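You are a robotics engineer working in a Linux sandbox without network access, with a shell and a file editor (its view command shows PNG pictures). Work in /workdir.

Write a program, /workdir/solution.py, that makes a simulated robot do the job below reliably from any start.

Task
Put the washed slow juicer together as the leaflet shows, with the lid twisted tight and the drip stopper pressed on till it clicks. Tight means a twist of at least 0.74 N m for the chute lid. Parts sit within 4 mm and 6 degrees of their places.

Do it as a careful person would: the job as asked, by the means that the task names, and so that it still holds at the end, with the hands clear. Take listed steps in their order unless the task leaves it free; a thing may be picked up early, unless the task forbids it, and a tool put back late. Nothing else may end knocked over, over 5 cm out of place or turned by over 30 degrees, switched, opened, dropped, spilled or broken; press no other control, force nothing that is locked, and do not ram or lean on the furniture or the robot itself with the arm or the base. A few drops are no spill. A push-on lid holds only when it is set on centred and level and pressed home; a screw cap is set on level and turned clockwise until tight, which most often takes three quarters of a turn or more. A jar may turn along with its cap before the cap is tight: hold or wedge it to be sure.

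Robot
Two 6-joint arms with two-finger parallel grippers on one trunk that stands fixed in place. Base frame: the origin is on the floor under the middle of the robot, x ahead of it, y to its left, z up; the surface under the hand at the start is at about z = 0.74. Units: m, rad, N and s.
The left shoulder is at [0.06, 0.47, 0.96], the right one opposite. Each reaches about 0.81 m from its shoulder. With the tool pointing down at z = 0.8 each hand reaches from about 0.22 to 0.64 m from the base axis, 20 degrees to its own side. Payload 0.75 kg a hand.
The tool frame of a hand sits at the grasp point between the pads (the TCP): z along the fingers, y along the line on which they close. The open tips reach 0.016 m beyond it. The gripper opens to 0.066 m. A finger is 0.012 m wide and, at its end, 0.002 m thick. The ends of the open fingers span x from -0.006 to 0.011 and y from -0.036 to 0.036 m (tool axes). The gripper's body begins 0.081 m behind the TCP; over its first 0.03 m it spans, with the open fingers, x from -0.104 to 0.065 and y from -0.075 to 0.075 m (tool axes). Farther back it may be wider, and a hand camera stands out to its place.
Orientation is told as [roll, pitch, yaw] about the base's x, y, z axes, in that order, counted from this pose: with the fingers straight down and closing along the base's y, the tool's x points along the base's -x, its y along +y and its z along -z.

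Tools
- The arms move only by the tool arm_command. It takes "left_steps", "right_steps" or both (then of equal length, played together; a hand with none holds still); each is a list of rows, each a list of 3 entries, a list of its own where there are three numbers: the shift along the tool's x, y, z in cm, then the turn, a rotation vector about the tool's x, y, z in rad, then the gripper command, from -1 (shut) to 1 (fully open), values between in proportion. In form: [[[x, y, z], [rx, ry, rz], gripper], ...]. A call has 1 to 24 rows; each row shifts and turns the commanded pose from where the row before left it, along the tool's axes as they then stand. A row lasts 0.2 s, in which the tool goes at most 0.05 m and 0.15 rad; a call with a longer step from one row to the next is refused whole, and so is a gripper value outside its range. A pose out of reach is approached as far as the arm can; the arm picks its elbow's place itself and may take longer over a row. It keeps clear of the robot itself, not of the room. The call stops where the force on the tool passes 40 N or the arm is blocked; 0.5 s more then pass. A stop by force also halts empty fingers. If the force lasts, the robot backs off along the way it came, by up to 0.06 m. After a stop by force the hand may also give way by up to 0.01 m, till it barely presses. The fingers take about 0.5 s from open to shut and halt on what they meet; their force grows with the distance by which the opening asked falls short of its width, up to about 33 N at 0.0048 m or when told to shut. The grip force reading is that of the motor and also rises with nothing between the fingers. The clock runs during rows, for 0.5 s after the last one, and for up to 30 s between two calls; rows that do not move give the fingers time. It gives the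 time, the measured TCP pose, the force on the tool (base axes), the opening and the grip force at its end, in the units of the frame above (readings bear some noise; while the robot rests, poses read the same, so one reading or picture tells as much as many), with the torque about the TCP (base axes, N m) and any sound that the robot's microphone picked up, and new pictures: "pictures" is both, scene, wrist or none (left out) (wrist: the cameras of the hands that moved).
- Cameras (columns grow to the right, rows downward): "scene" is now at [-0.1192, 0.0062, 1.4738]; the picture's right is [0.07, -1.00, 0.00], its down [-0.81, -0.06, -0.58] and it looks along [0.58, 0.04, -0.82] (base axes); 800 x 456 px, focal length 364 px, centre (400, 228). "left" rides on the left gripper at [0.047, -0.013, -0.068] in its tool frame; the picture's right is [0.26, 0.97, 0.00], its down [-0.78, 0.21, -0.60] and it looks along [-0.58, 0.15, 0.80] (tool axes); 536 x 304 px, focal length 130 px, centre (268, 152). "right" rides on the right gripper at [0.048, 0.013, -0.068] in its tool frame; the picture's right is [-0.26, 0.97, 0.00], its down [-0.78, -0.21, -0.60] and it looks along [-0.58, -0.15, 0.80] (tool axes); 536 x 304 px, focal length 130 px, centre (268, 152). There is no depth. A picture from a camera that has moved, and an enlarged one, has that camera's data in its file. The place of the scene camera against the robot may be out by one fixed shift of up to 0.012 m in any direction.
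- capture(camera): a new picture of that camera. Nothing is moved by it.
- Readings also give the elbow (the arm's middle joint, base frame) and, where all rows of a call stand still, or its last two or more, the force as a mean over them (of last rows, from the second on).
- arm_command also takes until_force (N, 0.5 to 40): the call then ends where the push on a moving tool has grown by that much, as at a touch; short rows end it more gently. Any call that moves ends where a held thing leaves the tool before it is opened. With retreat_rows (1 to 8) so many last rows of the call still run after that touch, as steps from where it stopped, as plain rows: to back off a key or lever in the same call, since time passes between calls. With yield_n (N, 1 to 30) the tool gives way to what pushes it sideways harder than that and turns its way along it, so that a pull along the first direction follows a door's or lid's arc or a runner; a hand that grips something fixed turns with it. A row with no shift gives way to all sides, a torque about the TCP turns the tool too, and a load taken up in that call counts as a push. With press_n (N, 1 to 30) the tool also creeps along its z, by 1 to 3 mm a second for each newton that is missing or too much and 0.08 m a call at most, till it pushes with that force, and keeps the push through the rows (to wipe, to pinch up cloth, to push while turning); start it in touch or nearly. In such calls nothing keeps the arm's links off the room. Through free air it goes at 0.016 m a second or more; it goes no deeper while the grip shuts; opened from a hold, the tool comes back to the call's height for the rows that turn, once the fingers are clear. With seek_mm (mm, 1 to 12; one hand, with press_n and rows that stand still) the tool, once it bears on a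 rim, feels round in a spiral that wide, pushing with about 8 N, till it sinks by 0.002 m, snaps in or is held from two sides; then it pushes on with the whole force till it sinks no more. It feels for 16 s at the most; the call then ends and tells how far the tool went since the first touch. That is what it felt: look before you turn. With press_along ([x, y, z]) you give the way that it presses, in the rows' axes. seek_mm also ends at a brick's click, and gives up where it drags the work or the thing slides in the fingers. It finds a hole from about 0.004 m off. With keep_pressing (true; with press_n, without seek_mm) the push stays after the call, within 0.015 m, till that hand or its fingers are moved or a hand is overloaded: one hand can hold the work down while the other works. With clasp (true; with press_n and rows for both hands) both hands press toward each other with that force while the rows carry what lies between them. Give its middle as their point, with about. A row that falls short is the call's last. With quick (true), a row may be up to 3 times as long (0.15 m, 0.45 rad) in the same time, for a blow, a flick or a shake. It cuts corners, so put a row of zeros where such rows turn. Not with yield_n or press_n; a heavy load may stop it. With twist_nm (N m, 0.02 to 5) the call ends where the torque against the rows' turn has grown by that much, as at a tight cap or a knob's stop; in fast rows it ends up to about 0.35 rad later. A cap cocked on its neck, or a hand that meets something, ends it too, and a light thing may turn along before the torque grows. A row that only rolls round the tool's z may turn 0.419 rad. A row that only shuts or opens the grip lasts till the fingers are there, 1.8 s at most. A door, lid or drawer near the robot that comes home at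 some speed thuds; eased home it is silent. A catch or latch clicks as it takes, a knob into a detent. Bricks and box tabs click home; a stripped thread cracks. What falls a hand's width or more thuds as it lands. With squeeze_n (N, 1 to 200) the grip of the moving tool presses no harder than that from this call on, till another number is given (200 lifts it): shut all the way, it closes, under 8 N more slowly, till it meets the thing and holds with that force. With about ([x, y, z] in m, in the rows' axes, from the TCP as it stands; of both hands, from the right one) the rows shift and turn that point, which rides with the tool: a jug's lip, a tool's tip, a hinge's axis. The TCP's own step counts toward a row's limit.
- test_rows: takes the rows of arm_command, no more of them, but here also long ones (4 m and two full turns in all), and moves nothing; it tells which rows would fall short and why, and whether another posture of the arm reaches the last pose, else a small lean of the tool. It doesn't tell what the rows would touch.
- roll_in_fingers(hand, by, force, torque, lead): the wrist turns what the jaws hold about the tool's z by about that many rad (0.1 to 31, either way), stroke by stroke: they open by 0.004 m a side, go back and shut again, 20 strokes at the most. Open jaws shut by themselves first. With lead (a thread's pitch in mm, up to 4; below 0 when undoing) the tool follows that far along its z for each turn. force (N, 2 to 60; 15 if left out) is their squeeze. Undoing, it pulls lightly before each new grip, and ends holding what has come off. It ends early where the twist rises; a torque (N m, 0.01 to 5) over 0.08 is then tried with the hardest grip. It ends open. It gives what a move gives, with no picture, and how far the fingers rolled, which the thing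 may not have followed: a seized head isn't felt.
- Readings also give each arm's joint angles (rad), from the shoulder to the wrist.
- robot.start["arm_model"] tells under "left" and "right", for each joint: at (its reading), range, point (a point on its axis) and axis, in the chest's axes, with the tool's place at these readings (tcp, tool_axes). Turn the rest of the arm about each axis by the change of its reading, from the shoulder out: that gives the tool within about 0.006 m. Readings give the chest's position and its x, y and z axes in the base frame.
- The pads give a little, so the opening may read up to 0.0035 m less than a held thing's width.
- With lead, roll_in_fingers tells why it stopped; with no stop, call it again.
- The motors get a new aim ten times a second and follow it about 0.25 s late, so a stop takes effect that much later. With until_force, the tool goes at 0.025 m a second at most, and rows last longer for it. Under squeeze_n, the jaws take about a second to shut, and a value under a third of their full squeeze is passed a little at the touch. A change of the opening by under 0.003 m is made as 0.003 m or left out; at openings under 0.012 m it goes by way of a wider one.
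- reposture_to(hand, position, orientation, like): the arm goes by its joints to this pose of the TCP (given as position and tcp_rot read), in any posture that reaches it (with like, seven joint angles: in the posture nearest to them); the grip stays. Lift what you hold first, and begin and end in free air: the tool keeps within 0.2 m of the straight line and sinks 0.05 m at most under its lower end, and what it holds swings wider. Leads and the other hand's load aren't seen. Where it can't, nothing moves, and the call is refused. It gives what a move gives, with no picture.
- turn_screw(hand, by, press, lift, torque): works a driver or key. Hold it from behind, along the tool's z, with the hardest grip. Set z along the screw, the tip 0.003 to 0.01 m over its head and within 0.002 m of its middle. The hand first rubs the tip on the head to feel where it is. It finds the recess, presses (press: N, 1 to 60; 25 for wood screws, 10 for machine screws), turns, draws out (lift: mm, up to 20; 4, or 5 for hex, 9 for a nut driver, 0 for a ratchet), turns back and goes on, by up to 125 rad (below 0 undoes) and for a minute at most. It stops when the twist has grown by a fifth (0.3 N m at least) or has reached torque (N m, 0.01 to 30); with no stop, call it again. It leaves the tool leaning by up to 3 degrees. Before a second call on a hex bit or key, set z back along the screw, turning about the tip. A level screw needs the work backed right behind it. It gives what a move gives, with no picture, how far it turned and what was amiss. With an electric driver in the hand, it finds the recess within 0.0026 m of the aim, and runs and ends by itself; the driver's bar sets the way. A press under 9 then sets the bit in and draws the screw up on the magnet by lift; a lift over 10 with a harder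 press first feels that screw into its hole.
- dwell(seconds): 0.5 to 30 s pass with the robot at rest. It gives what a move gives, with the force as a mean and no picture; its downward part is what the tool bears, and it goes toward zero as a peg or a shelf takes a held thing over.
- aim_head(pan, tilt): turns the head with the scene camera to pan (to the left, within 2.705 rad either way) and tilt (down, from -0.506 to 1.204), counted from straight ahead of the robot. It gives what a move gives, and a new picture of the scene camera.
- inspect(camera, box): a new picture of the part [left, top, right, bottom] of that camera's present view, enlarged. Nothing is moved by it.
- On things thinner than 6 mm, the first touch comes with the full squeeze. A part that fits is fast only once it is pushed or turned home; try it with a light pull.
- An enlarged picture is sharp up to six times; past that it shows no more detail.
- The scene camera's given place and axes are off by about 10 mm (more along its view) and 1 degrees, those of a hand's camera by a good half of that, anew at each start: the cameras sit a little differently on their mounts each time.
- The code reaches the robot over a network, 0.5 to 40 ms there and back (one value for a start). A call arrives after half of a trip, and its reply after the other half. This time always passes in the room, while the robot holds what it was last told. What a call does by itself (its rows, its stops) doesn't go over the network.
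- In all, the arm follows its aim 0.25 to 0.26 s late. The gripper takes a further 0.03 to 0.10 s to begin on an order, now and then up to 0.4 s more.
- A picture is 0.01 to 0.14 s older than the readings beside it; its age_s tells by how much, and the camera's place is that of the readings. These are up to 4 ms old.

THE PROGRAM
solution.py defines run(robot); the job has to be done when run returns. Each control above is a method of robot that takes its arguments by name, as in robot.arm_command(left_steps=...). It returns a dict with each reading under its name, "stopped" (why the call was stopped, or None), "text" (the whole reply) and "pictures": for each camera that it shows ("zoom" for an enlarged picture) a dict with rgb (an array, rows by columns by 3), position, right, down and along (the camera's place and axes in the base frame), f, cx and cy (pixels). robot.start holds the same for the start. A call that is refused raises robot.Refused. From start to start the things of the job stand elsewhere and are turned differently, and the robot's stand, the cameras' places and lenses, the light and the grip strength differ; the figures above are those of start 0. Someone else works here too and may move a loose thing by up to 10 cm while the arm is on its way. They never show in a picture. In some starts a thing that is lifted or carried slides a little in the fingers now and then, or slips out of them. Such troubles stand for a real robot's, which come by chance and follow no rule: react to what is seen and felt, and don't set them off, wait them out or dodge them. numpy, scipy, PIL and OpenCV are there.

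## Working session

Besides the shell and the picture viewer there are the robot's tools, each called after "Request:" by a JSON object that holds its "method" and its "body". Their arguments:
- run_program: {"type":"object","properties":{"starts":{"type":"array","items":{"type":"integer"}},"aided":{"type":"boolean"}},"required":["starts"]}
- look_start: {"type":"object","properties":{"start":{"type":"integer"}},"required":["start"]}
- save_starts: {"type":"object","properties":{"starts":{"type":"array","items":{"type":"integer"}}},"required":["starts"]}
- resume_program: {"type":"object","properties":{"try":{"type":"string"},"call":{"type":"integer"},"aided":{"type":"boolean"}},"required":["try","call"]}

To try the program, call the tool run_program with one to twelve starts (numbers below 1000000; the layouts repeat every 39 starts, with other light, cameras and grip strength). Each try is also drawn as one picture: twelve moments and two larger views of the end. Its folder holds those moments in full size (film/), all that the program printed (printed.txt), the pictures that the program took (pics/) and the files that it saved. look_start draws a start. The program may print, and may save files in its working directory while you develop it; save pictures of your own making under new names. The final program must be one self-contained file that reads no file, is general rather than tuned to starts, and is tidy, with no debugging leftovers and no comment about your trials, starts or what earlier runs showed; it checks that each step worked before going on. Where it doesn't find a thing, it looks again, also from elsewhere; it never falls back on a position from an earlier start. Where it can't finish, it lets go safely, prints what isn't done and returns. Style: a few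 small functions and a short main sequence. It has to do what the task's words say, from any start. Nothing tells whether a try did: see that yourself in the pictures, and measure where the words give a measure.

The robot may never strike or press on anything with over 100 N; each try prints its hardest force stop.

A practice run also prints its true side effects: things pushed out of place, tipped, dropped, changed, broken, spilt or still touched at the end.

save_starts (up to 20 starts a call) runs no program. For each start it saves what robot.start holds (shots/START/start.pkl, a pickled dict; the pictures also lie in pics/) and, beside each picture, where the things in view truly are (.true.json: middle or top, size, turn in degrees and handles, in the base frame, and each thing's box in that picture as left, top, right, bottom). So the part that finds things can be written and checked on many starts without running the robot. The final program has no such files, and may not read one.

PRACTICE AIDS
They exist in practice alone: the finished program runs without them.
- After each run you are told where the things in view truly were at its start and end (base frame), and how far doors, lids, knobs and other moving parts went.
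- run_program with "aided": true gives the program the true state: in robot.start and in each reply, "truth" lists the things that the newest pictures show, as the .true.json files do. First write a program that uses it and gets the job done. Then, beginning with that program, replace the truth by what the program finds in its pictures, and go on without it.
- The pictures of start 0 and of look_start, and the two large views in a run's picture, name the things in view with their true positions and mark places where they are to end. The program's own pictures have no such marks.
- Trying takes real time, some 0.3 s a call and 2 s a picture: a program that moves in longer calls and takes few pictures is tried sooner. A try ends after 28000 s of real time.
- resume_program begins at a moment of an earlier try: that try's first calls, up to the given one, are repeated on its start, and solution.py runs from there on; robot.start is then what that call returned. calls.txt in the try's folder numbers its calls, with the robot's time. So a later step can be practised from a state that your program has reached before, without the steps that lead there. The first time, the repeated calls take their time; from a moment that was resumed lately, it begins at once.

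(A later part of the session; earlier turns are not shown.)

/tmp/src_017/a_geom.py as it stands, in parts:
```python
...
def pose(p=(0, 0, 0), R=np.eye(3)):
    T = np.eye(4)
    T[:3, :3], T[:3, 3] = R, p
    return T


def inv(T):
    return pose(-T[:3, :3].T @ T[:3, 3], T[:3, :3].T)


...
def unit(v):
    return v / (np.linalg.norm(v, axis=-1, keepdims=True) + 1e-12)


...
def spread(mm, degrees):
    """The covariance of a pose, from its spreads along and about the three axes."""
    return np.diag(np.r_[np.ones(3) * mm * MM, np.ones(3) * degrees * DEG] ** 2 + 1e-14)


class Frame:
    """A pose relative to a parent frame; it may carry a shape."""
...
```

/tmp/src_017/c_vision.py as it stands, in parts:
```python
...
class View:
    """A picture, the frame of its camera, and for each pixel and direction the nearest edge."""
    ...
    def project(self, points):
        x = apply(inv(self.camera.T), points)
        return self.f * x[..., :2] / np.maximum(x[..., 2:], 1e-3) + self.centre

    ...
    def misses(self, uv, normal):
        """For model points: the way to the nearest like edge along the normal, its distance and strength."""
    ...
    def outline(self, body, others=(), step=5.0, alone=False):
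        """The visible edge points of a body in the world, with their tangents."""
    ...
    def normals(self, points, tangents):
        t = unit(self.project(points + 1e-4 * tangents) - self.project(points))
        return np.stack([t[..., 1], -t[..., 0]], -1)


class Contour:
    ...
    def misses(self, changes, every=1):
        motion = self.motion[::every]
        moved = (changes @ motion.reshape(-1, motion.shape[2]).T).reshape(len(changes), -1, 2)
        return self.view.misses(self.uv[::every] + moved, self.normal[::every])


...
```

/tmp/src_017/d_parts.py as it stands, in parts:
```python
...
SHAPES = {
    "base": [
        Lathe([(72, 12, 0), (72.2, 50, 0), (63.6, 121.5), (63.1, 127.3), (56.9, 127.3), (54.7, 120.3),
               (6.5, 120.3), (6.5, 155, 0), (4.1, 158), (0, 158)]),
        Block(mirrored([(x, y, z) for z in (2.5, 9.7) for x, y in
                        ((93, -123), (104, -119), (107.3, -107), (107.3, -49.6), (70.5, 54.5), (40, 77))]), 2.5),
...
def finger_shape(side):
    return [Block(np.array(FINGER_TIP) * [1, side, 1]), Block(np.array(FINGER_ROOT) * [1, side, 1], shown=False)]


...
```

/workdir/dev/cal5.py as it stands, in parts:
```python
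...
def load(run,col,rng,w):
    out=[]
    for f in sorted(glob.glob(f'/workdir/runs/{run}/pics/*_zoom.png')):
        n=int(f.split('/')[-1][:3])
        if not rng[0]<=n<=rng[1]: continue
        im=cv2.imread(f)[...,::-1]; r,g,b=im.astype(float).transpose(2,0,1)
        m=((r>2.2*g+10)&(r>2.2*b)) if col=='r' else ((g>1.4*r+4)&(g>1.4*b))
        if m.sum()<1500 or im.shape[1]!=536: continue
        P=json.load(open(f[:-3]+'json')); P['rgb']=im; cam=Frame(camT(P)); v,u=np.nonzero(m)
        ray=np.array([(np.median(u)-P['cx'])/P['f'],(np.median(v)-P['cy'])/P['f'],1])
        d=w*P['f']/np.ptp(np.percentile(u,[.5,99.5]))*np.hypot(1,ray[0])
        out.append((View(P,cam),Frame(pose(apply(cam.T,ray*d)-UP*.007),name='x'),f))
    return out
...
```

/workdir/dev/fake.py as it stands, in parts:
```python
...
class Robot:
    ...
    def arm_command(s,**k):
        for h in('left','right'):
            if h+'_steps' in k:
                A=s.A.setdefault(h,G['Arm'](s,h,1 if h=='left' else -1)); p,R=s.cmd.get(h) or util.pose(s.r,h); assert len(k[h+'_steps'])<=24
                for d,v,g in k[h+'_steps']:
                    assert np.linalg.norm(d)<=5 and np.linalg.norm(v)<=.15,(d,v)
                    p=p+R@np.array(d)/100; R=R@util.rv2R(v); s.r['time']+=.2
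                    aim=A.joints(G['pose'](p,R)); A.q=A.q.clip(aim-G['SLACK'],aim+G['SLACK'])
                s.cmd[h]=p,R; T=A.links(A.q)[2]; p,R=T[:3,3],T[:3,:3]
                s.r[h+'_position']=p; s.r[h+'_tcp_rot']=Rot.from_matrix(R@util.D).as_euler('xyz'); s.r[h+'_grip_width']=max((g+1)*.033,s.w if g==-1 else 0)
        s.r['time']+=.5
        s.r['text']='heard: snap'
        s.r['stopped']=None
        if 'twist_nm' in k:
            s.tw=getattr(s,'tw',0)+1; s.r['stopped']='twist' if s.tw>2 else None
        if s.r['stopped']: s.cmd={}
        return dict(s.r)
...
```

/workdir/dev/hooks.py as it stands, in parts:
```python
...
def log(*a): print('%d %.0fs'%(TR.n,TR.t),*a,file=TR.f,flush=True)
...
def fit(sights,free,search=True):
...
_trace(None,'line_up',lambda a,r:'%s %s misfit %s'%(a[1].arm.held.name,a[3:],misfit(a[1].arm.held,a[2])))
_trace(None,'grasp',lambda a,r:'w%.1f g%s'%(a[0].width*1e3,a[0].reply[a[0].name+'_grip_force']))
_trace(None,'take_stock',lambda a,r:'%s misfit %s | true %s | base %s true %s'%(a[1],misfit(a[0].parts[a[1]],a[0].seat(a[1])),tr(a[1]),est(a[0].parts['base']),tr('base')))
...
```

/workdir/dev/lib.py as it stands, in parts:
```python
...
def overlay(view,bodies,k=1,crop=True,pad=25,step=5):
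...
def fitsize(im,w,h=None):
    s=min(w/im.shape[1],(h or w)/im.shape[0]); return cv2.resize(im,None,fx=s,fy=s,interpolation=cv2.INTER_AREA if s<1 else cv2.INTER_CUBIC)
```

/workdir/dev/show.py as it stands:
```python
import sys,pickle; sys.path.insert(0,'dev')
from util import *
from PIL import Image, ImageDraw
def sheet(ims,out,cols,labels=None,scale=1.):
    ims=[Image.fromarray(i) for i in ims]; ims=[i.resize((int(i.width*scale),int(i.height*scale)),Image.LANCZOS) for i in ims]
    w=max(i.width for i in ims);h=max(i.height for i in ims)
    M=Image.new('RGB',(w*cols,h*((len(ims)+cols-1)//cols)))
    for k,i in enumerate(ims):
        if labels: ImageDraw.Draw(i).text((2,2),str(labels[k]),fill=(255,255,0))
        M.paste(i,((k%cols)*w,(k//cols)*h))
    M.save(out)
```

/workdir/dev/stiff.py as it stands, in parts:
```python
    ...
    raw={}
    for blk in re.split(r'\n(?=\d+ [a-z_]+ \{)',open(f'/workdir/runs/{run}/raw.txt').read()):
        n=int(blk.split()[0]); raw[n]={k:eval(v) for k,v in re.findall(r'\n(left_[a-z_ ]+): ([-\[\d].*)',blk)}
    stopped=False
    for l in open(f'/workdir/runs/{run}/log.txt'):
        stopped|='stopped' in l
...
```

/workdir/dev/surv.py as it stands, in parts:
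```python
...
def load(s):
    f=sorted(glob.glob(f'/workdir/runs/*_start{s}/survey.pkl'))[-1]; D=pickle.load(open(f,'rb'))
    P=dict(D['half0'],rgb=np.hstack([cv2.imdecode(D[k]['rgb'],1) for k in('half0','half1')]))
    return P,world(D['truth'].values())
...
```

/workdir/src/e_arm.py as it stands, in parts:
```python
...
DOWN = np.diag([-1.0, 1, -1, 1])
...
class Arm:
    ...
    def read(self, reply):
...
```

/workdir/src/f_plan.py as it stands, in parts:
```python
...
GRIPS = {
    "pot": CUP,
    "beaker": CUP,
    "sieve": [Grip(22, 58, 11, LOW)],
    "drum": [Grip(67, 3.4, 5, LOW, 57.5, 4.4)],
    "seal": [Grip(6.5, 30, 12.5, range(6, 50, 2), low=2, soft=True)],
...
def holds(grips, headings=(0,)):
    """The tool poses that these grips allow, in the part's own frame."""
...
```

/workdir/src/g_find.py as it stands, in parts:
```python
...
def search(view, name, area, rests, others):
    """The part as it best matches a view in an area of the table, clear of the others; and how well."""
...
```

Request:
{"method": "run_program", "body": {"starts": [16,19,11,1,4,9,10,3,7,12], "aided": true}}

```text
start 16: the program ran to its end; ended at 234 s after 207 calls; force stops 0; side effects: none; picture: runs/018_start16/film.png
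truly, at the start (base frame, m): juicer motor base middle [0.571, 0.019, 0.831], turned -85.0 degrees; juice beaker middle [0.433, -0.261, 0.782], turned -104.0 degrees; pulp pot middle [0.343, -0.37, 0.782], turned 83.0 degrees; froth sieve middle [0.385, -0.175, 0.753], turned -102.0 degrees; juicer drum middle [0.597, 0.271, 0.78], turned -73.0 degrees; shaft seal middle [0.398, -0.048, 0.745], turned 179.0 degrees; wiper cage middle [0.555, 0.481, 0.773], turned -105.0 degrees; strainer basket middle [0.404, 0.421, 0.774], turned 164.0 degrees; juicer auger middle [0.608, -0.454, 0.778], turned -50.0 degrees; fruit hopper middle [0.479, -0.405, 0.763], turned -91.0 degrees; fruit pusher middle [0.338, -0.288, 0.786], turned 116.0 degrees; drip stopper middle [0.397, 0.091, 0.749], turned 59.0 degrees; chute lid middle [0.614, -0.252, 0.777], turned -112.0 degrees
truly, at the end (base frame, m): juicer motor base middle [0.571, 0.019, 0.831], turned -85.0 degrees; juice beaker middle [0.433, -0.261, 0.782], turned -104.0 degrees; pulp pot middle [0.343, -0.37, 0.782], turned 83.0 degrees; froth sieve middle [0.385, -0.175, 0.753], turned -102.0 degrees; juicer drum middle [0.586, 0.019, 0.9], turned -85.0 degrees; shaft seal middle [0.592, 0.022, 0.895], turned 161.0 degrees; wiper cage middle [0.555, 0.481, 0.773], turned -105.0 degrees; strainer basket middle [0.404, 0.421, 0.774], turned 164.0 degrees; juicer auger middle [0.608, -0.454, 0.778], turned -50.0 degrees; fruit hopper middle [0.479, -0.405, 0.763], turned -91.0 degrees; fruit pusher middle [0.338, -0.288, 0.786], turned 116.0 degrees; drip stopper middle [0.517, 0.074, 0.895], turned 71.0 degrees; chute lid middle [0.614, -0.252, 0.777], turned -112.0 degrees
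The juicer is put together.

start 19: the program ran to its end; ended at 246 s after 240 calls; force stops 0; side effects: none; picture: runs/018_start19/film.png
truly, at the start (base frame, m): juicer motor base middle [0.563, 0.016, 0.831], turned -85.0 degrees; juice beaker middle [0.502, -0.198, 0.782], turned -110.0 degrees; pulp pot middle [0.385, -0.17, 0.782], turned 142.0 degrees; froth sieve middle [0.344, -0.367, 0.753], turned 52.0 degrees; juicer drum middle [0.595, 0.251, 0.78], turned -94.0 degrees; shaft seal middle [0.364, 0.209, 0.745], turned 91.0 degrees; wiper cage middle [0.531, 0.45, 0.773], turned 121.0 degrees; strainer basket middle [0.373, 0.438, 0.774], turned 131.0 degrees; juicer auger middle [0.646, -0.372, 0.778], turned -133.0 degrees; fruit hopper middle [0.487, -0.402, 0.763], turned 97.0 degrees; fruit pusher middle [0.402, -0.26, 0.786], turned -66.0 degrees; drip stopper middle [0.4, 0.092, 0.749], turned -129.0 degrees; chute lid middle [0.698, -0.219, 0.777], turned -71.0 degrees
truly, at the end (base frame, m): juicer motor base middle [0.563, 0.016, 0.831], turned -85.0 degrees; juice beaker middle [0.502, -0.198, 0.782], turned -110.0 degrees; pulp pot middle [0.385, -0.17, 0.782], turned 142.0 degrees; froth sieve middle [0.344, -0.367, 0.753], turned 52.0 degrees; juicer drum middle [0.578, 0.016, 0.9], turned -84.0 degrees; shaft seal middle [0.564, 0.041, 0.871], turned -91.0 degrees; wiper cage middle [0.531, 0.45, 0.773], turned 121.0 degrees; strainer basket middle [0.373, 0.438, 0.774], turned 131.0 degrees; juicer auger middle [0.646, -0.372, 0.778], turned -133.0 degrees; fruit hopper middle [0.487, -0.402, 0.763], turned 97.0 degrees; fruit pusher middle [0.402, -0.26, 0.786], turned -66.0 degrees; drip stopper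 middle [0.508, 0.07, 0.895], turned -109.0 degrees; chute lid middle [0.698, -0.219, 0.777], turned -71.0 degrees
The juicer is put together.

start 11: the program ran to its end; ended at 398 s after 191 calls; force stops 0; side effects: none; picture: runs/018_start11/film.png
truly, at the start (base frame, m): juicer motor base middle [0.503, -0.003, 0.831], turned -89.0 degrees; juice beaker middle [0.4, -0.237, 0.782], turned 94.0 degrees; pulp pot middle [0.313, -0.315, 0.782], turned -65.0 degrees; froth sieve middle [0.283, -0.063, 0.753], turned -66.0 degrees; juicer drum middle [0.481, 0.234, 0.78], turned 95.0 degrees; shaft seal middle [0.205, 0.231, 0.745], turned 170.0 degrees; wiper cage middle [0.442, 0.435, 0.773], turned 29.0 degrees; strainer basket middle [0.298, 0.175, 0.774], turned 6.0 degrees; juicer auger middle [0.663, -0.417, 0.778], turned -177.0 degrees; fruit hopper middle [0.396, -0.517, 0.763], turned -178.0 degrees; fruit pusher middle [0.279, -0.425, 0.786], turned 86.0 degrees; drip stopper middle [0.208, 0.144, 0.749], turned -129.0 degrees; chute lid middle [0.573, -0.248, 0.777], turned 102.0 degrees; lid middle [0.835, -0.315, 0.847], turned -95.0 degrees; lid middle [0.835, -0.425, 0.832], turned -78.0 degrees
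truly, at the end (base frame, m): juicer motor base middle [0.503, -0.003, 0.831], turned -89.0 degrees; juice beaker middle [0.4, -0.237, 0.782], turned 94.0 degrees; pulp pot middle [0.313, -0.315, 0.782], turned -65.0 degrees; froth sieve middle [0.283, -0.063, 0.753], turned -66.0 degrees; juicer drum middle [0.517, -0.004, 0.9], turned -89.0 degrees; shaft seal middle [0.206, 0.224, 0.745], turned 163.0 degrees; wiper cage middle [0.442, 0.435, 0.773], turned 29.0 degrees; strainer basket middle [0.298, 0.175, 0.774], turned 6.0 degrees; juicer auger middle [0.663, -0.417, 0.778], turned -177.0 degrees; fruit hopper middle [0.396, -0.517, 0.763], turned -178.0 degrees; fruit pusher middle [0.279, -0.425, 0.786], turned 86.0 degrees; drip stopper middle [0.208, 0.144, 0.749], turned -129.0 degrees; chute lid middle [0.573, -0.248, 0.777], turned 102.0 degrees
Stopped: the fingers missed the seal; the seal is not where it was. Not done: seal, stopper, cage, basket, auger, lid, hopper, pusher.

start 1: the program ran to its end; ended at 485 s after 285 calls; force stops 0; side effects: none; picture: runs/018_start1/film.png
truly, at the start (base frame, m): juicer motor base middle [0.482, -0.029, 0.831], turned -91.0 degrees; juice beaker middle [0.273, -0.187, 0.782], turned -79.0 degrees; pulp pot middle [0.242, -0.422, 0.782], turned -19.0 degrees; froth sieve middle [0.38, -0.241, 0.753], turned -28.0 degrees; juicer drum middle [0.495, 0.232, 0.78], turned -87.0 degrees; shaft seal middle [0.292, 0.245, 0.745], turned -19.0 degrees; wiper cage middle [0.495, 0.437, 0.773], turned 143.0 degrees; strainer basket middle [0.312, 0.344, 0.774], turned 179.0 degrees; juicer auger middle [0.547, -0.489, 0.778], turned -145.0 degrees; fruit hopper middle [0.384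, -0.526, 0.763], turned -167.0 degrees; fruit pusher middle [0.269, -0.339, 0.786], turned 10.0 degrees; drip stopper middle [0.275, 0.143, 0.749], turned -127.0 degrees; chute lid middle [0.662, -0.238, 0.777], turned -78.0 degrees
truly, at the end (base frame, m): juicer motor base middle [0.482, -0.029, 0.831], turned -91.0 degrees; juice beaker middle [0.273, -0.187, 0.782], turned -79.0 degrees; pulp pot middle [0.242, -0.422, 0.782], turned -19.0 degrees; froth sieve middle [0.38, -0.241, 0.753], turned -28.0 degrees; juicer drum middle [0.497, -0.031, 0.9], turned -91.0 degrees; shaft seal middle [0.481, -0.006, 0.871], turned -113.0 degrees; wiper cage middle [0.495, 0.437, 0.773], turned 143.0 degrees; strainer basket middle [0.312, 0.344, 0.774], turned 179.0 degrees; juicer auger middle [0.547, -0.489, 0.778], turned -145.0 degrees; fruit hopper middle [0.384, -0.526, 0.763], turned -167.0 degrees; fruit pusher middle [0.269, -0.339, 0.786], turned 10.0 degrees; drip stopper middle [0.275, 0.143, 0.749], turned -127.0 degrees; chute lid middle [0.662, -0.238, 0.777], turned -78.0 degrees
Stopped: the seal is not to be found. Not done: seal, stopper, cage, basket, auger, lid, hopper, pusher.

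start 4: the program ran to its end; ended at 246 s after 187 calls; force stops 0; side effects: none; picture: runs/018_start4/film.png
truly, at the start (base frame, m): juicer motor base middle [0.554, 0.061, 0.831], turned -88.0 degrees; juice beaker middle [0.429, -0.133, 0.782], turned -97.0 degrees; pulp pot middle [0.346, -0.368, 0.782], turned 139.0 degrees; froth sieve middle [0.378, 0.156, 0.753], turned 85.0 degrees; juicer drum middle [0.616, 0.315, 0.78], turned -88.0 degrees; shaft seal middle [0.375, 0.235, 0.745], turned 119.0 degrees; wiper cage middle [0.55, 0.51, 0.773], turned -87.0 degrees; strainer basket middle [0.393, 0.343, 0.774], turned 80.0 degrees; juicer auger middle [0.736, -0.261, 0.778], turned -142.0 degrees; fruit hopper middle [0.522, -0.357, 0.763], turned -68.0 degrees; fruit pusher middle [0.409, -0.219, 0.786], turned -36.0 degrees; drip stopper middle [0.419, 0.439, 0.749], turned -126.0 degrees; chute lid middle [0.582, -0.161, 0.777], turned -98.0 degrees
truly, at the end (base frame, m): juicer motor base middle [0.554, 0.061, 0.831], turned -88.0 degrees; juice beaker middle [0.429, -0.133, 0.782], turned -97.0 degrees; pulp pot middle [0.346, -0.368, 0.782], turned 139.0 degrees; froth sieve middle [0.378, 0.156, 0.753], turned 85.0 degrees; juicer drum middle [0.569, 0.06, 0.9], turned -88.0 degrees; shaft seal middle [0.546, 0.076, 0.871], turned 103.0 degrees; wiper cage middle [0.55, 0.51, 0.773], turned -87.0 degrees; strainer basket middle [0.393, 0.343, 0.774], turned 80.0 degrees; juicer auger middle [0.736, -0.261, 0.778], turned -142.0 degrees; fruit hopper middle [0.522, -0.357, 0.763], turned -68.0 degrees; fruit pusher middle [0.409, -0.219, 0.786], turned -36.0 degrees; drip stopper middle [0.419, 0.439, 0.749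], turned -126.0 degrees; chute lid middle [0.582, -0.161, 0.777], turned -98.0 degrees
Stopped: the seal is not where it was. Not done: seal, stopper, cage, basket, auger, lid, hopper, pusher.

start 9: the program ran to its end; ended at 253 s after 223 calls; force stops 0; side effects: none; picture: runs/018_start9/film.png
truly, at the start (base frame, m): juicer motor base middle [0.507, 0.006, 0.831], turned -95.0 degrees; juice beaker middle [0.411, -0.159, 0.782], turned -92.0 degrees; pulp pot middle [0.353, -0.33, 0.782], turned -73.0 degrees; froth sieve middle [0.309, -0.132, 0.753], turned -130.0 degrees; juicer drum middle [0.455, 0.236, 0.78], turned -82.0 degrees; shaft seal middle [0.308, 0.125, 0.745], turned -105.0 degrees; wiper cage middle [0.578, 0.507, 0.773], turned 56.0 degrees; strainer basket middle [0.378, 0.483, 0.774], turned -7.0 degrees; juicer auger middle [0.635, -0.416, 0.778], turned -80.0 degrees; fruit hopper middle [0.503, -0.504, 0.763], turned -51.0 degrees; fruit pusher middle [0.376, -0.232, 0.786], turned -1.0 degrees; drip stopper middle [0.275, 0.323, 0.749], turned 0.0 degrees; chute lid middle [0.576, -0.252, 0.777], turned 157.0 degrees
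truly, at the end (base frame, m): juicer motor base middle [0.507, 0.006, 0.831], turned -95.0 degrees; juice beaker middle [0.411, -0.159, 0.782], turned -92.0 degrees; pulp pot middle [0.353, -0.33, 0.782], turned -73.0 degrees; froth sieve middle [0.309, -0.132, 0.753], turned -130.0 degrees; juicer drum middle [0.521, 0.003, 0.9], turned -94.0 degrees; shaft seal middle [0.501, 0.021, 0.871], turned -105.0 degrees; wiper cage middle [0.578, 0.507, 0.773], turned 56.0 degrees; strainer basket middle [0.378, 0.483, 0.774], turned -7.0 degrees; juicer auger middle [0.635, -0.416, 0.778], turned -80.0 degrees; fruit hopper middle [0.503, -0.504, 0.763], turned -51.0 degrees; fruit pusher middle [0.376, -0.232, 0.786], turned -1.0 degrees; drip stopper middle [0.461, 0.068, 0.895], turned -106.0 degrees; chute lid middle [0.576, -0.252, 0.777], turned 157.0 degrees
The juicer is put together.

start 10: the program ran to its end; ended at 252 s after 240 calls; force stops 0; side effects: none; picture: runs/018_start10/film.png
truly, at the start (base frame, m): juicer motor base middle [0.521, 0.011, 0.831], turned -99.0 degrees; juice beaker middle [0.418, -0.174, 0.782], turned 54.0 degrees; pulp pot middle [0.296, -0.112, 0.782], turned 136.0 degrees; froth sieve middle [0.265, -0.325, 0.753], turned -7.0 degrees; juicer drum middle [0.523, 0.263, 0.78], turned -90.0 degrees; shaft seal middle [0.267, 0.169, 0.745], turned -42.0 degrees; wiper cage middle [0.528, 0.496, 0.773], turned 17.0 degrees; strainer basket middle [0.342, 0.353, 0.774], turned 40.0 degrees; juicer auger middle [0.642, -0.406, 0.778], turned 38.0 degrees; fruit hopper middle [0.389, -0.329, 0.763], turned 71.0 degrees; fruit pusher middle [0.502, -0.329, 0.786], turned 87.0 degrees; drip stopper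 middle [0.362, 0.195, 0.749], turned -20.0 degrees; chute lid middle [0.669, -0.243, 0.777], turned -120.0 degrees
truly, at the end (base frame, m): juicer motor base middle [0.521, 0.011, 0.831], turned -99.0 degrees; juice beaker middle [0.418, -0.174, 0.782], turned 54.0 degrees; pulp pot middle [0.296, -0.112, 0.782], turned 136.0 degrees; froth sieve middle [0.265, -0.325, 0.753], turned -7.0 degrees; juicer drum middle [0.536, 0.008, 0.9], turned -100.0 degrees; shaft seal middle [0.51, 0.012, 0.871], turned 125.0 degrees; wiper cage middle [0.528, 0.496, 0.773], turned 17.0 degrees; strainer basket middle [0.342, 0.353, 0.774], turned 40.0 degrees; juicer auger middle [0.642, -0.406, 0.778], turned 38.0 degrees; fruit hopper middle [0.389, -0.329, 0.763], turned 71.0 degrees; fruit pusher middle [0.502, -0.329, 0.786], turned 87.0 degrees; drip stopper middle [0.483, 0.079, 0.895], turned -9.0 degrees; chute lid middle [0.669, -0.243, 0.777], turned -120.0 degrees
The juicer is put together.

start 3: the program ran to its end; ended at 223 s after 180 calls; force stops 0; side effects: none; picture: runs/018_start3/film.png
truly, at the start (base frame, m): juicer motor base middle [0.467, 0.038, 0.831], turned -94.0 degrees; juice beaker middle [0.657, -0.285, 0.782], turned -21.0 degrees; pulp pot middle [0.358, -0.167, 0.782], turned 154.0 degrees; froth sieve middle [0.269, -0.011, 0.753], turned 176.0 degrees; juicer drum middle [0.457, 0.302, 0.78], turned -88.0 degrees; shaft seal middle [0.293, 0.335, 0.745], turned 17.0 degrees; wiper cage middle [0.454, 0.467, 0.773], turned -78.0 degrees; strainer basket middle [0.281, 0.492, 0.774], turned 142.0 degrees; juicer auger middle [0.495, -0.305, 0.778], turned -90.0 degrees; fruit hopper middle [0.377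, -0.332, 0.763], turned 17.0 degrees; fruit pusher middle [0.246, -0.325, 0.786], turned -42.0 degrees; drip stopper middle [0.226, 0.318, 0.749], turned -163.0 degrees; chute lid middle [0.49, -0.16, 0.777], turned -90.0 degrees
truly, at the end (base frame, m): juicer motor base middle [0.467, 0.038, 0.831], turned -94.0 degrees; juice beaker middle [0.657, -0.285, 0.782], turned -21.0 degrees; pulp pot middle [0.358, -0.167, 0.782], turned 154.0 degrees; froth sieve middle [0.269, -0.011, 0.753], turned 176.0 degrees; juicer drum middle [0.482, 0.036, 0.9], turned -93.0 degrees; shaft seal middle [0.492, 0.037, 0.871], turned -67.0 degrees; wiper cage middle [0.454, 0.467, 0.773], turned -78.0 degrees; strainer basket middle [0.281, 0.492, 0.774], turned 142.0 degrees; juicer auger middle [0.495, -0.305, 0.778], turned -90.0 degrees; fruit hopper middle [0.377, -0.332, 0.763], turned 17.0 degrees; fruit pusher middle [0.246, -0.325, 0.786], turned -42.0 degrees; drip stopper middle [0.421, 0.1, 0.895], turned -61.0 degrees; chute lid middle [0.49, -0.16, 0.777], turned -90.0 degrees
The juicer is put together.

start 7: the program ran to its end; ended at 264 s after 234 calls; force stops 0; side effects: none; picture: runs/018_start7/film.png
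truly, at the start (base frame, m): juicer motor base middle [0.459, 0.018, 0.831], turned -105.0 degrees; juice beaker middle [0.533, -0.2, 0.782], turned -75.0 degrees; pulp pot middle [0.234, -0.345, 0.782], turned -59.0 degrees; froth sieve middle [0.27, 0.047, 0.753], turned 37.0 degrees; juicer drum middle [0.49, 0.269, 0.78], turned -95.0 degrees; shaft seal middle [0.333, 0.215, 0.745], turned 74.0 degrees; wiper cage middle [0.482, 0.465, 0.773], turned 86.0 degrees; strainer basket middle [0.32, 0.397, 0.774], turned -89.0 degrees; juicer auger middle [0.618, -0.349, 0.778], turned 128.0 degrees; fruit hopper middle [0.357, -0.477, 0.763], turned -172.0 degrees; fruit pusher middle [0.254, -0.22, 0.786], turned -82.0 degrees; drip stopper middle [0.384, 0.518, 0.749], turned 28.0 degrees; chute lid middle [0.373, -0.305, 0.777], turned -87.0 degrees; leaflet middle [0.722, 0.286, 0.873], turned -95.0 degrees
truly, at the end (base frame, m): juicer motor base middle [0.459, 0.018, 0.831], turned -105.0 degrees; juice beaker middle [0.533, -0.2, 0.782], turned -75.0 degrees; pulp pot middle [0.234, -0.345, 0.782], turned -59.0 degrees; froth sieve middle [0.27, 0.047, 0.753], turned 37.0 degrees; juicer drum middle [0.472, 0.012, 0.9], turned -105.0 degrees; shaft seal middle [0.483, 0.011, 0.871], turned 19.0 degrees; wiper cage middle [0.482, 0.465, 0.773], turned 86.0 degrees; strainer basket middle [0.32, 0.397, 0.774], turned -89.0 degrees; juicer auger middle [0.618, -0.349, 0.778], turned 128.0 degrees; fruit hopper middle [0.357, -0.477, 0.763], turned -172.0 degrees; fruit pusher middle [0.254, -0.22, 0.786], turned -82.0 degrees; drip stopper middle [0.426, 0.088, 0.895], turned 55.0 degrees; chute lid middle [0.373, -0.305, 0.777], turned -87.0 degrees
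The juicer is put together.

start 12: the program ran to its end; ended at 456 s after 292 calls; force stops 0; side effects: none; picture: runs/018_start12/film.png
truly, at the start (base frame, m): juicer motor base middle [0.464, -0.049, 0.831], turned -90.0 degrees; juice beaker middle [0.261, -0.141, 0.782], turned -118.0 degrees; pulp pot middle [0.331, -0.267, 0.782], turned -156.0 degrees; froth sieve middle [0.238, -0.27, 0.753], turned 166.0 degrees; juicer drum middle [0.485, 0.182, 0.78], turned -92.0 degrees; shaft seal middle [0.289, 0.137, 0.745], turned -178.0 degrees; wiper cage middle [0.544, 0.399, 0.773], turned -35.0 degrees; strainer basket middle [0.302, 0.378, 0.774], turned -143.0 degrees; juicer auger middle [0.517, -0.438, 0.778], turned -99.0 degrees; fruit hopper middle [0.276, -0.443, 0.763], turned 164.0 degrees; fruit pusher middle [0.439, -0.325, 0.786], turned -137.0 degrees; drip stopper middle [0.251, 0.016, 0.749], turned 118.0 degrees; chute lid middle [0.679, -0.261, 0.777], turned -148.0 degrees
truly, at the end (base frame, m): juicer motor base middle [0.464, -0.049, 0.831], turned -90.0 degrees; juice beaker middle [0.261, -0.141, 0.782], turned -118.0 degrees; pulp pot middle [0.331, -0.267, 0.782], turned -156.0 degrees; froth sieve middle [0.238, -0.27, 0.753], turned 166.0 degrees; juicer drum middle [0.477, -0.05, 0.9], turned -90.0 degrees; shaft seal middle [0.486, -0.048, 0.895], turned -128.0 degrees; wiper cage middle [0.544, 0.399, 0.773], turned -35.0 degrees; strainer basket middle [0.302, 0.378, 0.774], turned -143.0 degrees; juicer auger middle [0.517, -0.438, 0.778], turned -99.0 degrees; fruit hopper middle [0.276, -0.443, 0.763], turned 164.0 degrees; fruit pusher middle [0.439, -0.325, 0.786], turned -137.0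 degrees; drip stopper middle [0.413, 0.01, 0.895], turned 149.0 degrees; chute lid middle [0.679, -0.261, 0.777], turned -148.0 degrees
The juicer is put together.
```

```bash
cd /workdir/runs; for s in 16 19 1 4 9 10 12 3 7; do echo == $s; awk '/STATE seal/{f=1} /STATE stopper/{f=0} f' 018_start$s/log.txt > /tmp/x; n=$(grep -n "line_up seal" /tmp/x | sed -n 3p | cut -d: -f1); grep -E "PLAN|grasp|   base [0-9]" /tmp/x | head -3 | cut -c1-110 | sed 's/  */ /g'; tail -n +$((n-2)) /tmp/x | grep -E "  fit|  seal [0-9]|TROUBLE|!" | head -8 | sed -e 's/| hand.*//' -e 's/  */ /g' | cut -c1-110; done
```

```text
== 16
84 108s base 565.9 37.9 z-0.0 t0.0 y-84 | true 571 19 z0..182 t0 y-85
84 108s PLAN seal left lean 38 flip 0 pinch 0 cost 17.6 drop 45 3.0s
95 127s - grasp w25.3 g5.0 0.0s
113 142s fit seal:0.74 base:0.40 drum:0.50 
113 142s seal 588.7 39.9 z171.0 t0.5 y-12 | true 593 22 z170..181 t1 y166
118 147s fit seal:0.10 base:0.53 drum:0.60 f:0.20 
118 147s seal 589.3 39.7 z127.4 t0.2 y-84 | true 592 22 z140..171 t44 y161
121 147s fit seal:0.82 base:0.54 drum:0.64 f:0.25 
121 147s seal 585.7 40.7 z151.6 t45.9 y-79 | true 592 22 z140..171 t44 y161
125 153s fit base:0.72 drum:0.66 | base [-0. -0. -0. 0. 0. -0.] drum [-0. -0. -0.2 -0.1 0.1 0. ] 0.3s
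125 153s TROUBLE in plan_touch Trouble neither hand gets there
== 19
77 88s base 576.0 39.6 z0.0 t0.0 y-84 | true 563 16 z0..182 t0 y-85
77 88s PLAN seal left lean 38 flip 0 pinch 0 cost 18.1 drop 45 2.1s
89 109s - grasp w26.4 g6.8 0.0s
127 141s seal 599.7 41.3 z170.6 t1.7 y96 | true 582 21 z172..186 t5 y-173
136 149s fit seal:0.04 base:0.55 drum:0.56 f:0.20 
136 149s seal 599.1 42.3 z125.0 t0.2 y-84 | true 563 40 z126..136 t180 y-90
139 149s fit seal:0.37 base:0.56 drum:0.57 f:0.00 
139 149s seal 602.0 40.3 z153.1 t38.0 y-86 | true 563 40 z126..136 t180 y-90
141 149s fit seal:0.51 base:0.55 drum:0.57 f:0.00 
141 149s seal 602.7 40.4 z152.9 t37.0 y-85 | true 563 40 z126..136 t180 y-90
143 149s fit seal:0.35 base:0.57 drum:0.58 f:0.05 
== 1
94 104s base 471.2 -14.9 z0.0 t0.0 y-90 | true 482 -29 z0..182 t0 y-91
94 104s PLAN seal left lean 28 flip 0 pinch 0 cost 15.8 drop 38 6.6s
102 125s - grasp w25.7 g6.8 0.0s
124 146s fit base:0.54 seal:0.65 drum:0.68 f:0.90 
124 146s seal 494.1 -14.6 z163.0 t0.4 y-138 | true 501 -25 z166..178 t4 y-158
129 151s fit base:0.68 seal:0.08 drum:0.78 f:0.98 
129 151s seal 494.4 -15.2 z125.1 t0.1 y-90 | true 481 -6 z126..136 t180 y-113
132 151s fit base:0.68 seal:0.16 drum:0.79 f:0.98 
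132 151s seal 495.9 -12.7 z137.6 t61.3 y-90 | true 481 -6 z126..136 t180 y-113
134 151s fit base:0.69 seal:0.23 drum:0.80 f:1.00 
134 151s seal 496.1 -12.8 z153.8 t44.6 y-88 | true 481 -6 z126..136 t180 y-113
== 4
99 139s base 551.8 53.9 z0.0 t0.0 y-89 | true 554 61 z0..182 t0 y-88
99 139s PLAN seal left lean 26 flip 0 pinch 0 cost 15.5 drop 36 7.6s
107 160s - grasp w25.9 g5.3 0.0s
129 179s fit seal:0.72 base:0.54 drum:0.59 f:0.25 f:0.76 
129 179s seal 574.4 54.3 z161.9 t0.5 y-101 | true 572 65 z166..178 t3 y21
133 182s fit seal:0.69 base:0.54 drum:0.60 f:0.25 f:0.68 
133 182s seal 575.7 53.9 z162.0 t0.4 y-101 | true 573 65 z166..178 t3 y21
138 186s fit seal:0.03 base:0.61 drum:0.70 f:0.35 f:1.00 
138 186s seal 574.2 54.1 z124.9 t0.1 y-89 | true 546 76 z126..136 t180 y103
141 186s fit seal:0.18 base:0.62 drum:0.70 f:0.35 f:1.00 
141 186s seal 573.3 54.3 z127.1 t43.2 y-88 | true 546 76 z126..136 t180 y103
== 9
80 96s base 518.4 0.3 z-0.0 t0.0 y-95 | true 507 6 z0..182 t0 y-95
80 96s PLAN seal left lean 28 flip 0 pinch 0 cost 15.0 drop 37 11.6s
91 123s - grasp w25.6 g5.2 0.0s
116 145s fit seal:0.67 base:0.47 drum:0.60 f:0.55 
116 145s seal 540.6 -1.5 z163.1 t0.6 y-47 | true 525 8 z166..177 t3 y-154
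121 150s fit seal:0.11 base:0.64 drum:0.76 f:0.88 
121 150s seal 542.6 -2.5 z126.7 t0.3 y-95 | true 501 20 z126..136 t180 y-105
124 150s fit seal:0.27 base:0.63 drum:0.75 f:0.85 
124 150s seal 542.9 -3.3 z159.5 t44.6 y-96 | true 501 20 z126..136 t180 y-105
126 150s fit seal:0.26 base:0.62 drum:0.75 f:0.82 
126 150s seal 535.3 2.1 z125.8 t52.6 y-96 | true 501 20 z126..136 t180 y-105
== 10
78 92s base 526.8 5.9 z0.0 t0.0 y-99 | true 521 11 z0..182 t0 y-99
78 92s PLAN seal left lean 30 flip 0 pinch 0 cost 16.0 drop 39 8.9s
89 118s - grasp w26.9 g5.4 0.0s
135 156s fit base:0.63 seal:0.15 drum:0.75 f:0.45 f:0.30 
135 156s seal 550.1 1.6 z126.1 t0.5 y-99 | true 510 11 z126..136 t180 y127
138 156s fit base:0.61 seal:0.30 drum:0.75 f:0.45 f:0.30 
138 156s seal 547.5 -0.6 z161.2 t43.1 y-99 | true 510 11 z126..136 t180 y127
140 156s fit base:0.63 seal:0.21 drum:0.74 f:0.40 f:0.30 
140 156s seal 552.4 2.7 z146.1 t43.2 y-99 | true 510 11 z126..136 t180 y127
142 156s fit base:0.60 seal:0.25 drum:0.75 f:0.40 f:0.30 
142 156s seal 548.1 0.7 z150.2 t45.2 y-100 | true 510 11 z126..136 t180 y127
== 12
80 105s base 468.0 -51.4 z0.0 t0.0 y-90 | true 464 -49 z0..182 t0 y-90
80 105s PLAN seal right lean 22 flip 0 pinch 0 cost 14.1 drop 32 17.8s
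92 140s - grasp w25.4 g4.8 0.0s
146 272s fit seal:0.65 base:0.67 drum:0.75 f:1.00 f:0.55 
146 272s seal 467.0 -59.9 z211.4 t1.0 y-18 | true 459 -58 z214..228 t5 y165
149 276s fit seal:0.67 base:0.71 drum:0.74 f:0.94 f:0.50 
149 276s seal 488.4 -52.7 z189.0 t1.6 y-19 | true 481 -51 z193..205 t3 y165
152 278s fit seal:0.67 base:0.65 drum:0.69 f:1.00 f:0.25 
152 278s seal 491.1 -51.7 z161.2 t0.2 y-18 | true 483 -50 z164..177 t4 y166
158 283s fit seal:0.46 base:0.63 drum:0.68 f:0.91 f:0.25 
158 283s seal 491.7 -51.8 z151.6 t2.0 y-18 | true 484 -50 z153..169 t8 y166
== 3
72 88s base 469.5 41.8 z-0.0 t0.0 y-94 | true 467 38 z0..182 t0 y-94
72 88s PLAN seal left lean 14 flip 0 pinch 0 cost 10.7 drop 25 14.1s
83 119s - grasp w25.9 g3.8 0.0s
104 137s fit seal:0.62 base:0.63 lid:0.17 drum:0.67 f:0.20 f:0.95 
104 137s seal 492.3 40.7 z159.5 t0.7 y-94 | true 490 38 z160..171 t3 y-72
109 141s fit seal:0.89 base:0.63 lid:0.00 drum:0.66 f:0.15 f:0.40 
109 141s seal 492.4 40.7 z151.4 t5.2 y-94 | true 491 37 z150..164 t7 y-70
114 146s fit seal:0.90 base:0.65 drum:0.73 f:0.35 f:0.78 
114 146s seal 493.3 40.1 z125.9 t0.4 y-94 | true 492 36 z126..136 t0 y-67
118 152s fit base:0.78 drum:0.74 | base [-0. -0. 0. -0. 0. -0.] drum [-0. 0.1 -0.1 0. 0. 0. ] 0.3s
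== 7
91 101s base 460.3 -18.2 z0.0 t0.0 y-106 | true 459 18 z0..182 t0 y-105
91 101s PLAN seal left lean 16 flip 0 pinch 0 cost 11.2 drop 27 12.8s
102 129s - grasp w25.4 g4.5 0.0s
114 141s fit seal:0.64 base:0.61 drum:0.73 f:0.15 f:0.75 
114 141s seal 482.0 -23.9 z162.2 t0.1 y-59 | true 480 12 z164..175 t2 y22
118 144s fit seal:0.65 base:0.60 drum:0.74 f:0.15 f:0.65 
118 144s seal 483.0 -24.9 z152.6 t0.1 y-59 | true 481 12 z154..165 t2 y22
123 148s fit seal:0.16 base:0.62 drum:0.76 f:0.30 f:1.00 
123 148s seal 483.3 -22.3 z125.9 t0.4 y-106 | true 481 11 z141..167 t24 y24
126 148s fit seal:0.93 base:0.63 drum:0.79 f:0.30 f:1.00 
126 148s seal 482.2 -24.4 z148.8 t25.2 y-103 | true 481 11 z141..167 t24 y24
```

```bash
cd /workdir/runs; awk '$1>=107 && $1<=133' 018_start4/log.txt | grep -E "  fit|  seal [0-9]" | sed -e 's/  */ /g' | cut -c1-170 | head -8; python3 -c "
import cv2,numpy as np
import glob
a=[cv2.imread('018_start4/fit%03d.jpg'%n) for n in (110,133)]
W=max(i.shape[1] for i in a)
cv2.imwrite('/workdir/view/a.png',np.vstack([cv2.copyMakeBorder(i,0,0,0,W-i.shape[1],0) for i in a]))"
```

```text
110 162s fit bask:0.94 seal:0.61 siev:0.90 | hand [-0.1 0.4 0.1 -0.1 -0. -0. ] seal [ 1.2 1.3 -1.8 0.3 -2.5 -0. ] 0.3s
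110 162s seal 375.0 231.8 z37.5 t2.7 y0 | true 375 235 z40..50 t0 y122
113 167s fit seal:0.58 base:0.61 drum:0.67 f:0.25 f:0.70 | hand [-0.5 -0.6 -0.8 0.1 0.1 -0.2] seal [ 0. -0.1 -0.3 -0.3 -0.3 0. ] 0.6s
113 167s seal 552.8 69.7 z210.5 t1.0 y-101 | true 554 78 z211..223 t3 y21
116 170s fit seal:0.58 base:0.57 drum:0.65 f:0.25 f:0.75 | hand [-0.1 -0.2 0.3 0. 0.1 0.1] seal [ 0.1 0.1 -0.1 0. -0.2 -0. ] 0.5s
116 170s seal 570.3 57.2 z179.7 t0.3 y-101 | true 571 66 z180..193 t3 y21
119 172s fit seal:0.47 base:0.49 drum:0.54 f:0.25 f:0.30 | hand [ 0.1 0.1 -0.3 0. -0. 0. ] seal [ 0.1 0.1 -0.1 -0.3 0.1 0. ] 0.6s
119 172s seal 574.1 55.1 z155.5 t1.1 y-101 | true 575 64 z156..169 t4 y21
```

View /workdir/view/a.png

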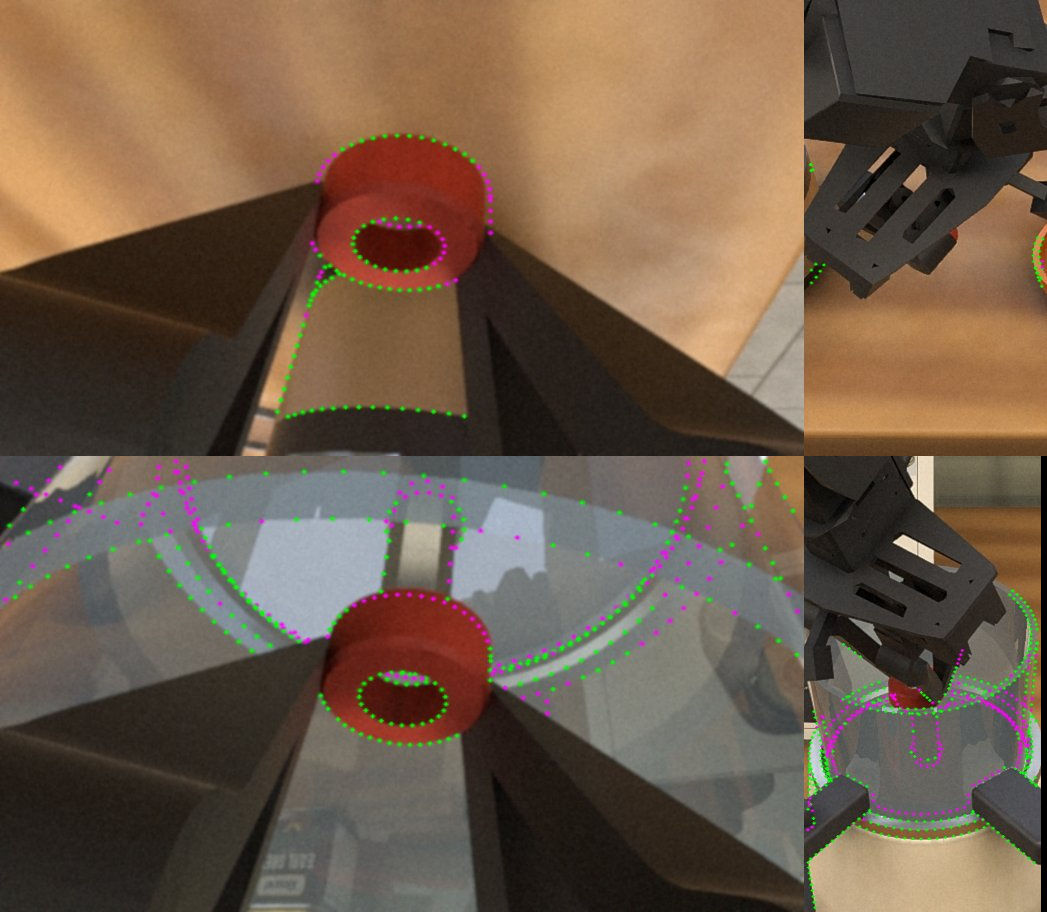

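```bash
cd /workdir; cat dev/lib.py | cut -c1-200; ls runs/018_start4/pics | sed -n '100,112p'; cat runs/018_start4/pics/109_zoom.json | cut -c1-600; awk '$1>=107 && $1<=111' runs/018_start4/calls.txt | cut -c1-150; grep -n "^10[789] \|^110 " runs/018_start4/raw.txt | cut -c1-120
```

```text
import sys,pickle,glob,os,time; sys.path.insert(0,'/workdir/dev')
from show import sheet
import util
for _f in sorted(glob.glob('/workdir/src/*.py')): exec(compile(open(_f).read(),_f,'exec'))
np.set_printoptions(precision=2,suppress=True,linewidth=170)
def camT(P):
    R=np.c_[P['right'],P['down'],P['along']]; u,_,v=np.linalg.svd(R); return pose(P['position'],u@v)
def overlay(view,bodies,k=1,crop=True,pad=25,step=5):
    im=cv2.resize(view.rgb,None,fx=k,fy=k,interpolation=cv2.INTER_CUBIC); U=[]
    for b in bodies:
        p,t=view.outline(b,bodies,step)
        if not len(p): continue
        uv=view.project(p); d=view.misses(uv,view.normals(p,t))[1]; U.append(uv)
        for (u,v),e in zip(uv,d): cv2.circle(im,(int(((u+.5)*k-.5)*16),int(((v+.5)*k-.5)*16)),10,(0,255,0) if e<1.3 else (255,0,255),-1,cv2.LINE_AA,4)
    if crop and U:
        U=np.concatenate(U)*k; a=np.maximum(U.min(0)-pad,0).astype(int); b=(U.max(0)+pad).astype(int); im=im[a[1]:b[1],a[0]:b[0]]
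    return np.ascontiguousarray(im)
def fitsize(im,w,h=None):
    s=min(w/im.shape[1],(h or w)/im.shape[0]); return cv2.resize(im,None,fx=s,fy=s,interpolation=cv2.INTER_AREA if s<1 else cv2.INTER_CUBIC)
086_zoom.png
089_zoom.json
089_zoom.png
090_zoom.json
090_zoom.png
100_zoom.json
100_zoom.png
101_zoom.json
101_zoom.png
105_zoom.json
105_zoom.png
106_zoom.json
106_zoom.png
{"position": [-0.1148, -0.0001, 1.4786], "right": [-0.0011, -1.0, 0.0], "down": [-0.7847, 0.0009, -0.6199], "along": [0.6199, -0.0007, -0.7847], "f": 545.5, "cx": 800.0, "cy": 228.0, "age_s": 0.026}
107 160.2 s arm_command
108 161.5 s arm_command
109 161.5 s inspect
110 161.6 s inspect
111 167.3 s arm_command
1105:107 arm_command {'left_steps': 2, 'squeeze_n': 6} 
1129:108 arm_command {'left_steps': 4} 
1151:109 inspect {'camera': 'left', 'box': [184.76076706746795, 84.27319337854266, 363.4274337341346, 185.60652671187597
1153:110 inspect {'camera': 'scene', 'box': [257.6800963826265, 201.5019601240449, 391.0134297159598, 277.5019601240449]
```

```bash
cd /workdir; cat > dev/picsof.py <<'E'
from lib import *
import json,re
def calls(run):
    "call number -> (kind, args text, readings dict, picture dict)"
    out={};cur=None
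    for l in open(f'/workdir/runs/{run}/raw.txt'):
        m=re.match(r'(\d+) (\w+) (\{.*)',l)
        if m: cur=out[int(m.group(1))]=dict(kind=m.group(2),args=m.group(3)); continue
        m=re.match(r' ?([\w ]+): (\[.*\]|[-\d.]+)$',l.strip())
        if m and cur is not None: cur[m.group(1)]=json.loads(m.group(2))
    files=sorted(glob.glob(f'/workdir/runs/{run}/pics/*_zoom.png'),key=lambda f:int(os.path.basename(f).split('_')[0]))
    ins=[n for n in out if out[n]['kind']=='inspect']
    assert len(files)==len(ins),(len(files),len(ins))
    for n,f in zip(ins,files): out[n]['file']=f
    return out
def picture(c):
    P=json.load(open(c['file'][:-3]+'json')); P['rgb']=cv2.imread(c['file'])[...,::-1].copy(); return P
def reading(C,n,hand):
    while hand+'_position' not in C[n]: n-=1
    r=C[n]; return pose(r[hand+'_position'],Rotation.from_euler('xyz',r[hand+'_tcp_rot']).as_matrix())@DOWN, r[hand+'_grip_width'], r[hand+'_grip_force']
class Squashed:
    def __init__(self, piece, factors): self.piece, self.factors, self.surface = piece, np.array(factors), piece.surface
    def edges(self, eye, spacing):
        points, tangents = self.piece.edges(eye / self.factors, spacing)
        return [p * self.factors for p in points], [unit(t * self.factors) for t in tangents]
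    def hides(self, eye, points): return self.piece.hides(eye / self.factors, points / self.factors)
E
cat > /tmp/sq.py <<'E'
import sys; sys.path.insert(0,'/workdir/dev')
from picsof import *
ims=[]
for run in ['018_start4','018_start16','018_start19','018_start1','018_start9','018_start10','018_start3','017_start3','017_start1']:
    C=calls(run); L=open(f'/workdir/runs/{run}/log.txt').read(); L=L[L.index('STATE seal'):]
    m=re.search(r'PLAN seal (\w+) lean (\d+) flip (\d)',L); hand,lean,flip=m.group(1),int(m.group(2)),int(m.group(3))
    n=int(re.search(r'(\d+) \d+s - grasp',L).group(1))+2
    S=pickle.load(open(f'/workdir/runs/{run}/state_seal.pkl','rb'))
    H,w,g=reading(C,n,hand); cam=Frame(S['arms'][hand=='right']['cam'])
    hold=[h for h in holds([GRIPS['seal'][0]._replace(leans=[lean])])][flip]
    fingers=[Frame(pose((0,s*w/2,0)),shape=finger_shape(s)) for s in(1,-1)]
    v=View(picture(C[n]),cam,fingers); best=[]
    for sx,sy,sz in itertools.product((1,1.02,1.04,1.06,1.08),(1,.98,.96,.94,.92,.9),(1,1.04)):
        b=Frame(inv(hold.pose),shape=[Squashed(SHAPES['seal'][0],(sx,sy,sz))],name='seal')
        fit([(v,[b])],{b:spread(np.array([2,2,2]),np.array([3,3,0]))}); fit([(v,[b])],{b:spread(np.array([2,2,2]),np.array([3,3,0]))},search=False)
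        p,t=v.outline(b); d=v.misses(v.project(p),v.normals(p,t))[1]
        best.append((np.minimum(d,2).mean(),(sx,sy,sz),b))
    best.sort(key=lambda e:e[0]); r=[e for e in best if e[1]==(1,1,1)][0]
    print(run,'w%.1f g%.1f'%(w*1e3,g),' | '.join('%.2f %s %s'%(e[0],e[1],(hold.pose@e[2].local)[:3,3]*1e3) for e in best[:2]+[r]),flush=True)
    ims.append(fitsize(overlay(v,[best[0][2]],2),360))
cv2.imwrite('/workdir/view/a.png',np.vstack([np.hstack([cv2.copyMakeBorder(i,0,360-i.shape[0],0,360-i.shape[1],0) for i in ims[k:k+3]]) for k in (0,3)])[...,::-1])
E
export OMP_NUM_THREADS=1 OPENBLAS_NUM_THREADS=1; python3 /tmp/sq.py
```

```text
018_start4 w25.5 g5.4 0.32 (1.04, 0.94, 1.04) [ 1.94  0.82 -2.39] | 0.33 (1.08, 0.96, 1.04) [ 3.58  1.14 -3.58] | 0.90 (1, 1, 1) [ 2.62  0.76 -2.48]
018_start16 w25.3 g4.8 0.12 (1.06, 0.96, 1.04) [ 3.43  0.52 -1.34] | 0.12 (1.04, 0.96, 1.04) [ 3.2   0.49 -1.25] | 0.77 (1, 1, 1) [ 2.24  0.4  -0.54]
018_start19 w26.4 g5.9 0.17 (1.08, 0.94, 1.04) [ 4.79  0.68 -3.15] | 0.18 (1.02, 0.92, 1.04) [ 2.8   0.41 -2.32] | 1.02 (1, 1, 1) [ 1.67 -0.59 -1.46]
018_start1 w25.6 g5.8 0.29 (1.04, 0.92, 1.04) [ 3.6   0.67 -2.71] | 0.29 (1.06, 0.94, 1.04) [ 4.88  0.99 -3.61] | 1.08 (1, 1, 1) [ 2.6  -0.4  -1.55]
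018_start9 w25.6 g6.0 0.18 (1.02, 0.94, 1.04) [ 2.16  0.44 -0.74] | 0.20 (1.04, 0.94, 1.04) [ 2.4   0.5  -0.88] | 0.97 (1, 1, 1) [ 2.46  0.37 -0.52]
018_start10 w26.9 g5.0 0.21 (1.02, 0.94, 1.04) [ 2.61  0.39 -1.69] | 0.21 (1.08, 0.96, 1.04) [ 4.5   0.62 -2.85] | 0.91 (1, 1, 1) [ 2.68  0.38 -1.44]
018_start3 w25.9 g3.8 0.40 (1.08, 1, 1.04) [ 3.47  1.48 -4.71] | 0.41 (1.04, 0.96, 1) [ 0.85  0.7  -1.55] | 0.79 (1, 1, 1) [ 1.99  0.88 -2.39]
017_start3 w27.4 g1.9 0.41 (1.04, 1, 1) [-0.17  0.8  -3.94] | 0.42 (1.02, 0.98, 1) [-1.26  0.46 -2.68] | 0.58 (1, 1, 1) [-0.91  0.58 -2.96]
017_start1 w27.6 g2.4 0.29 (1.04, 1, 1.04) [ 2.42  0.96 -4.69] | 0.30 (1.02, 0.98, 1.04) [ 1.17  0.62 -3.76] | 0.62 (1, 1, 1) [ 1.31  0.6  -3.49]
```

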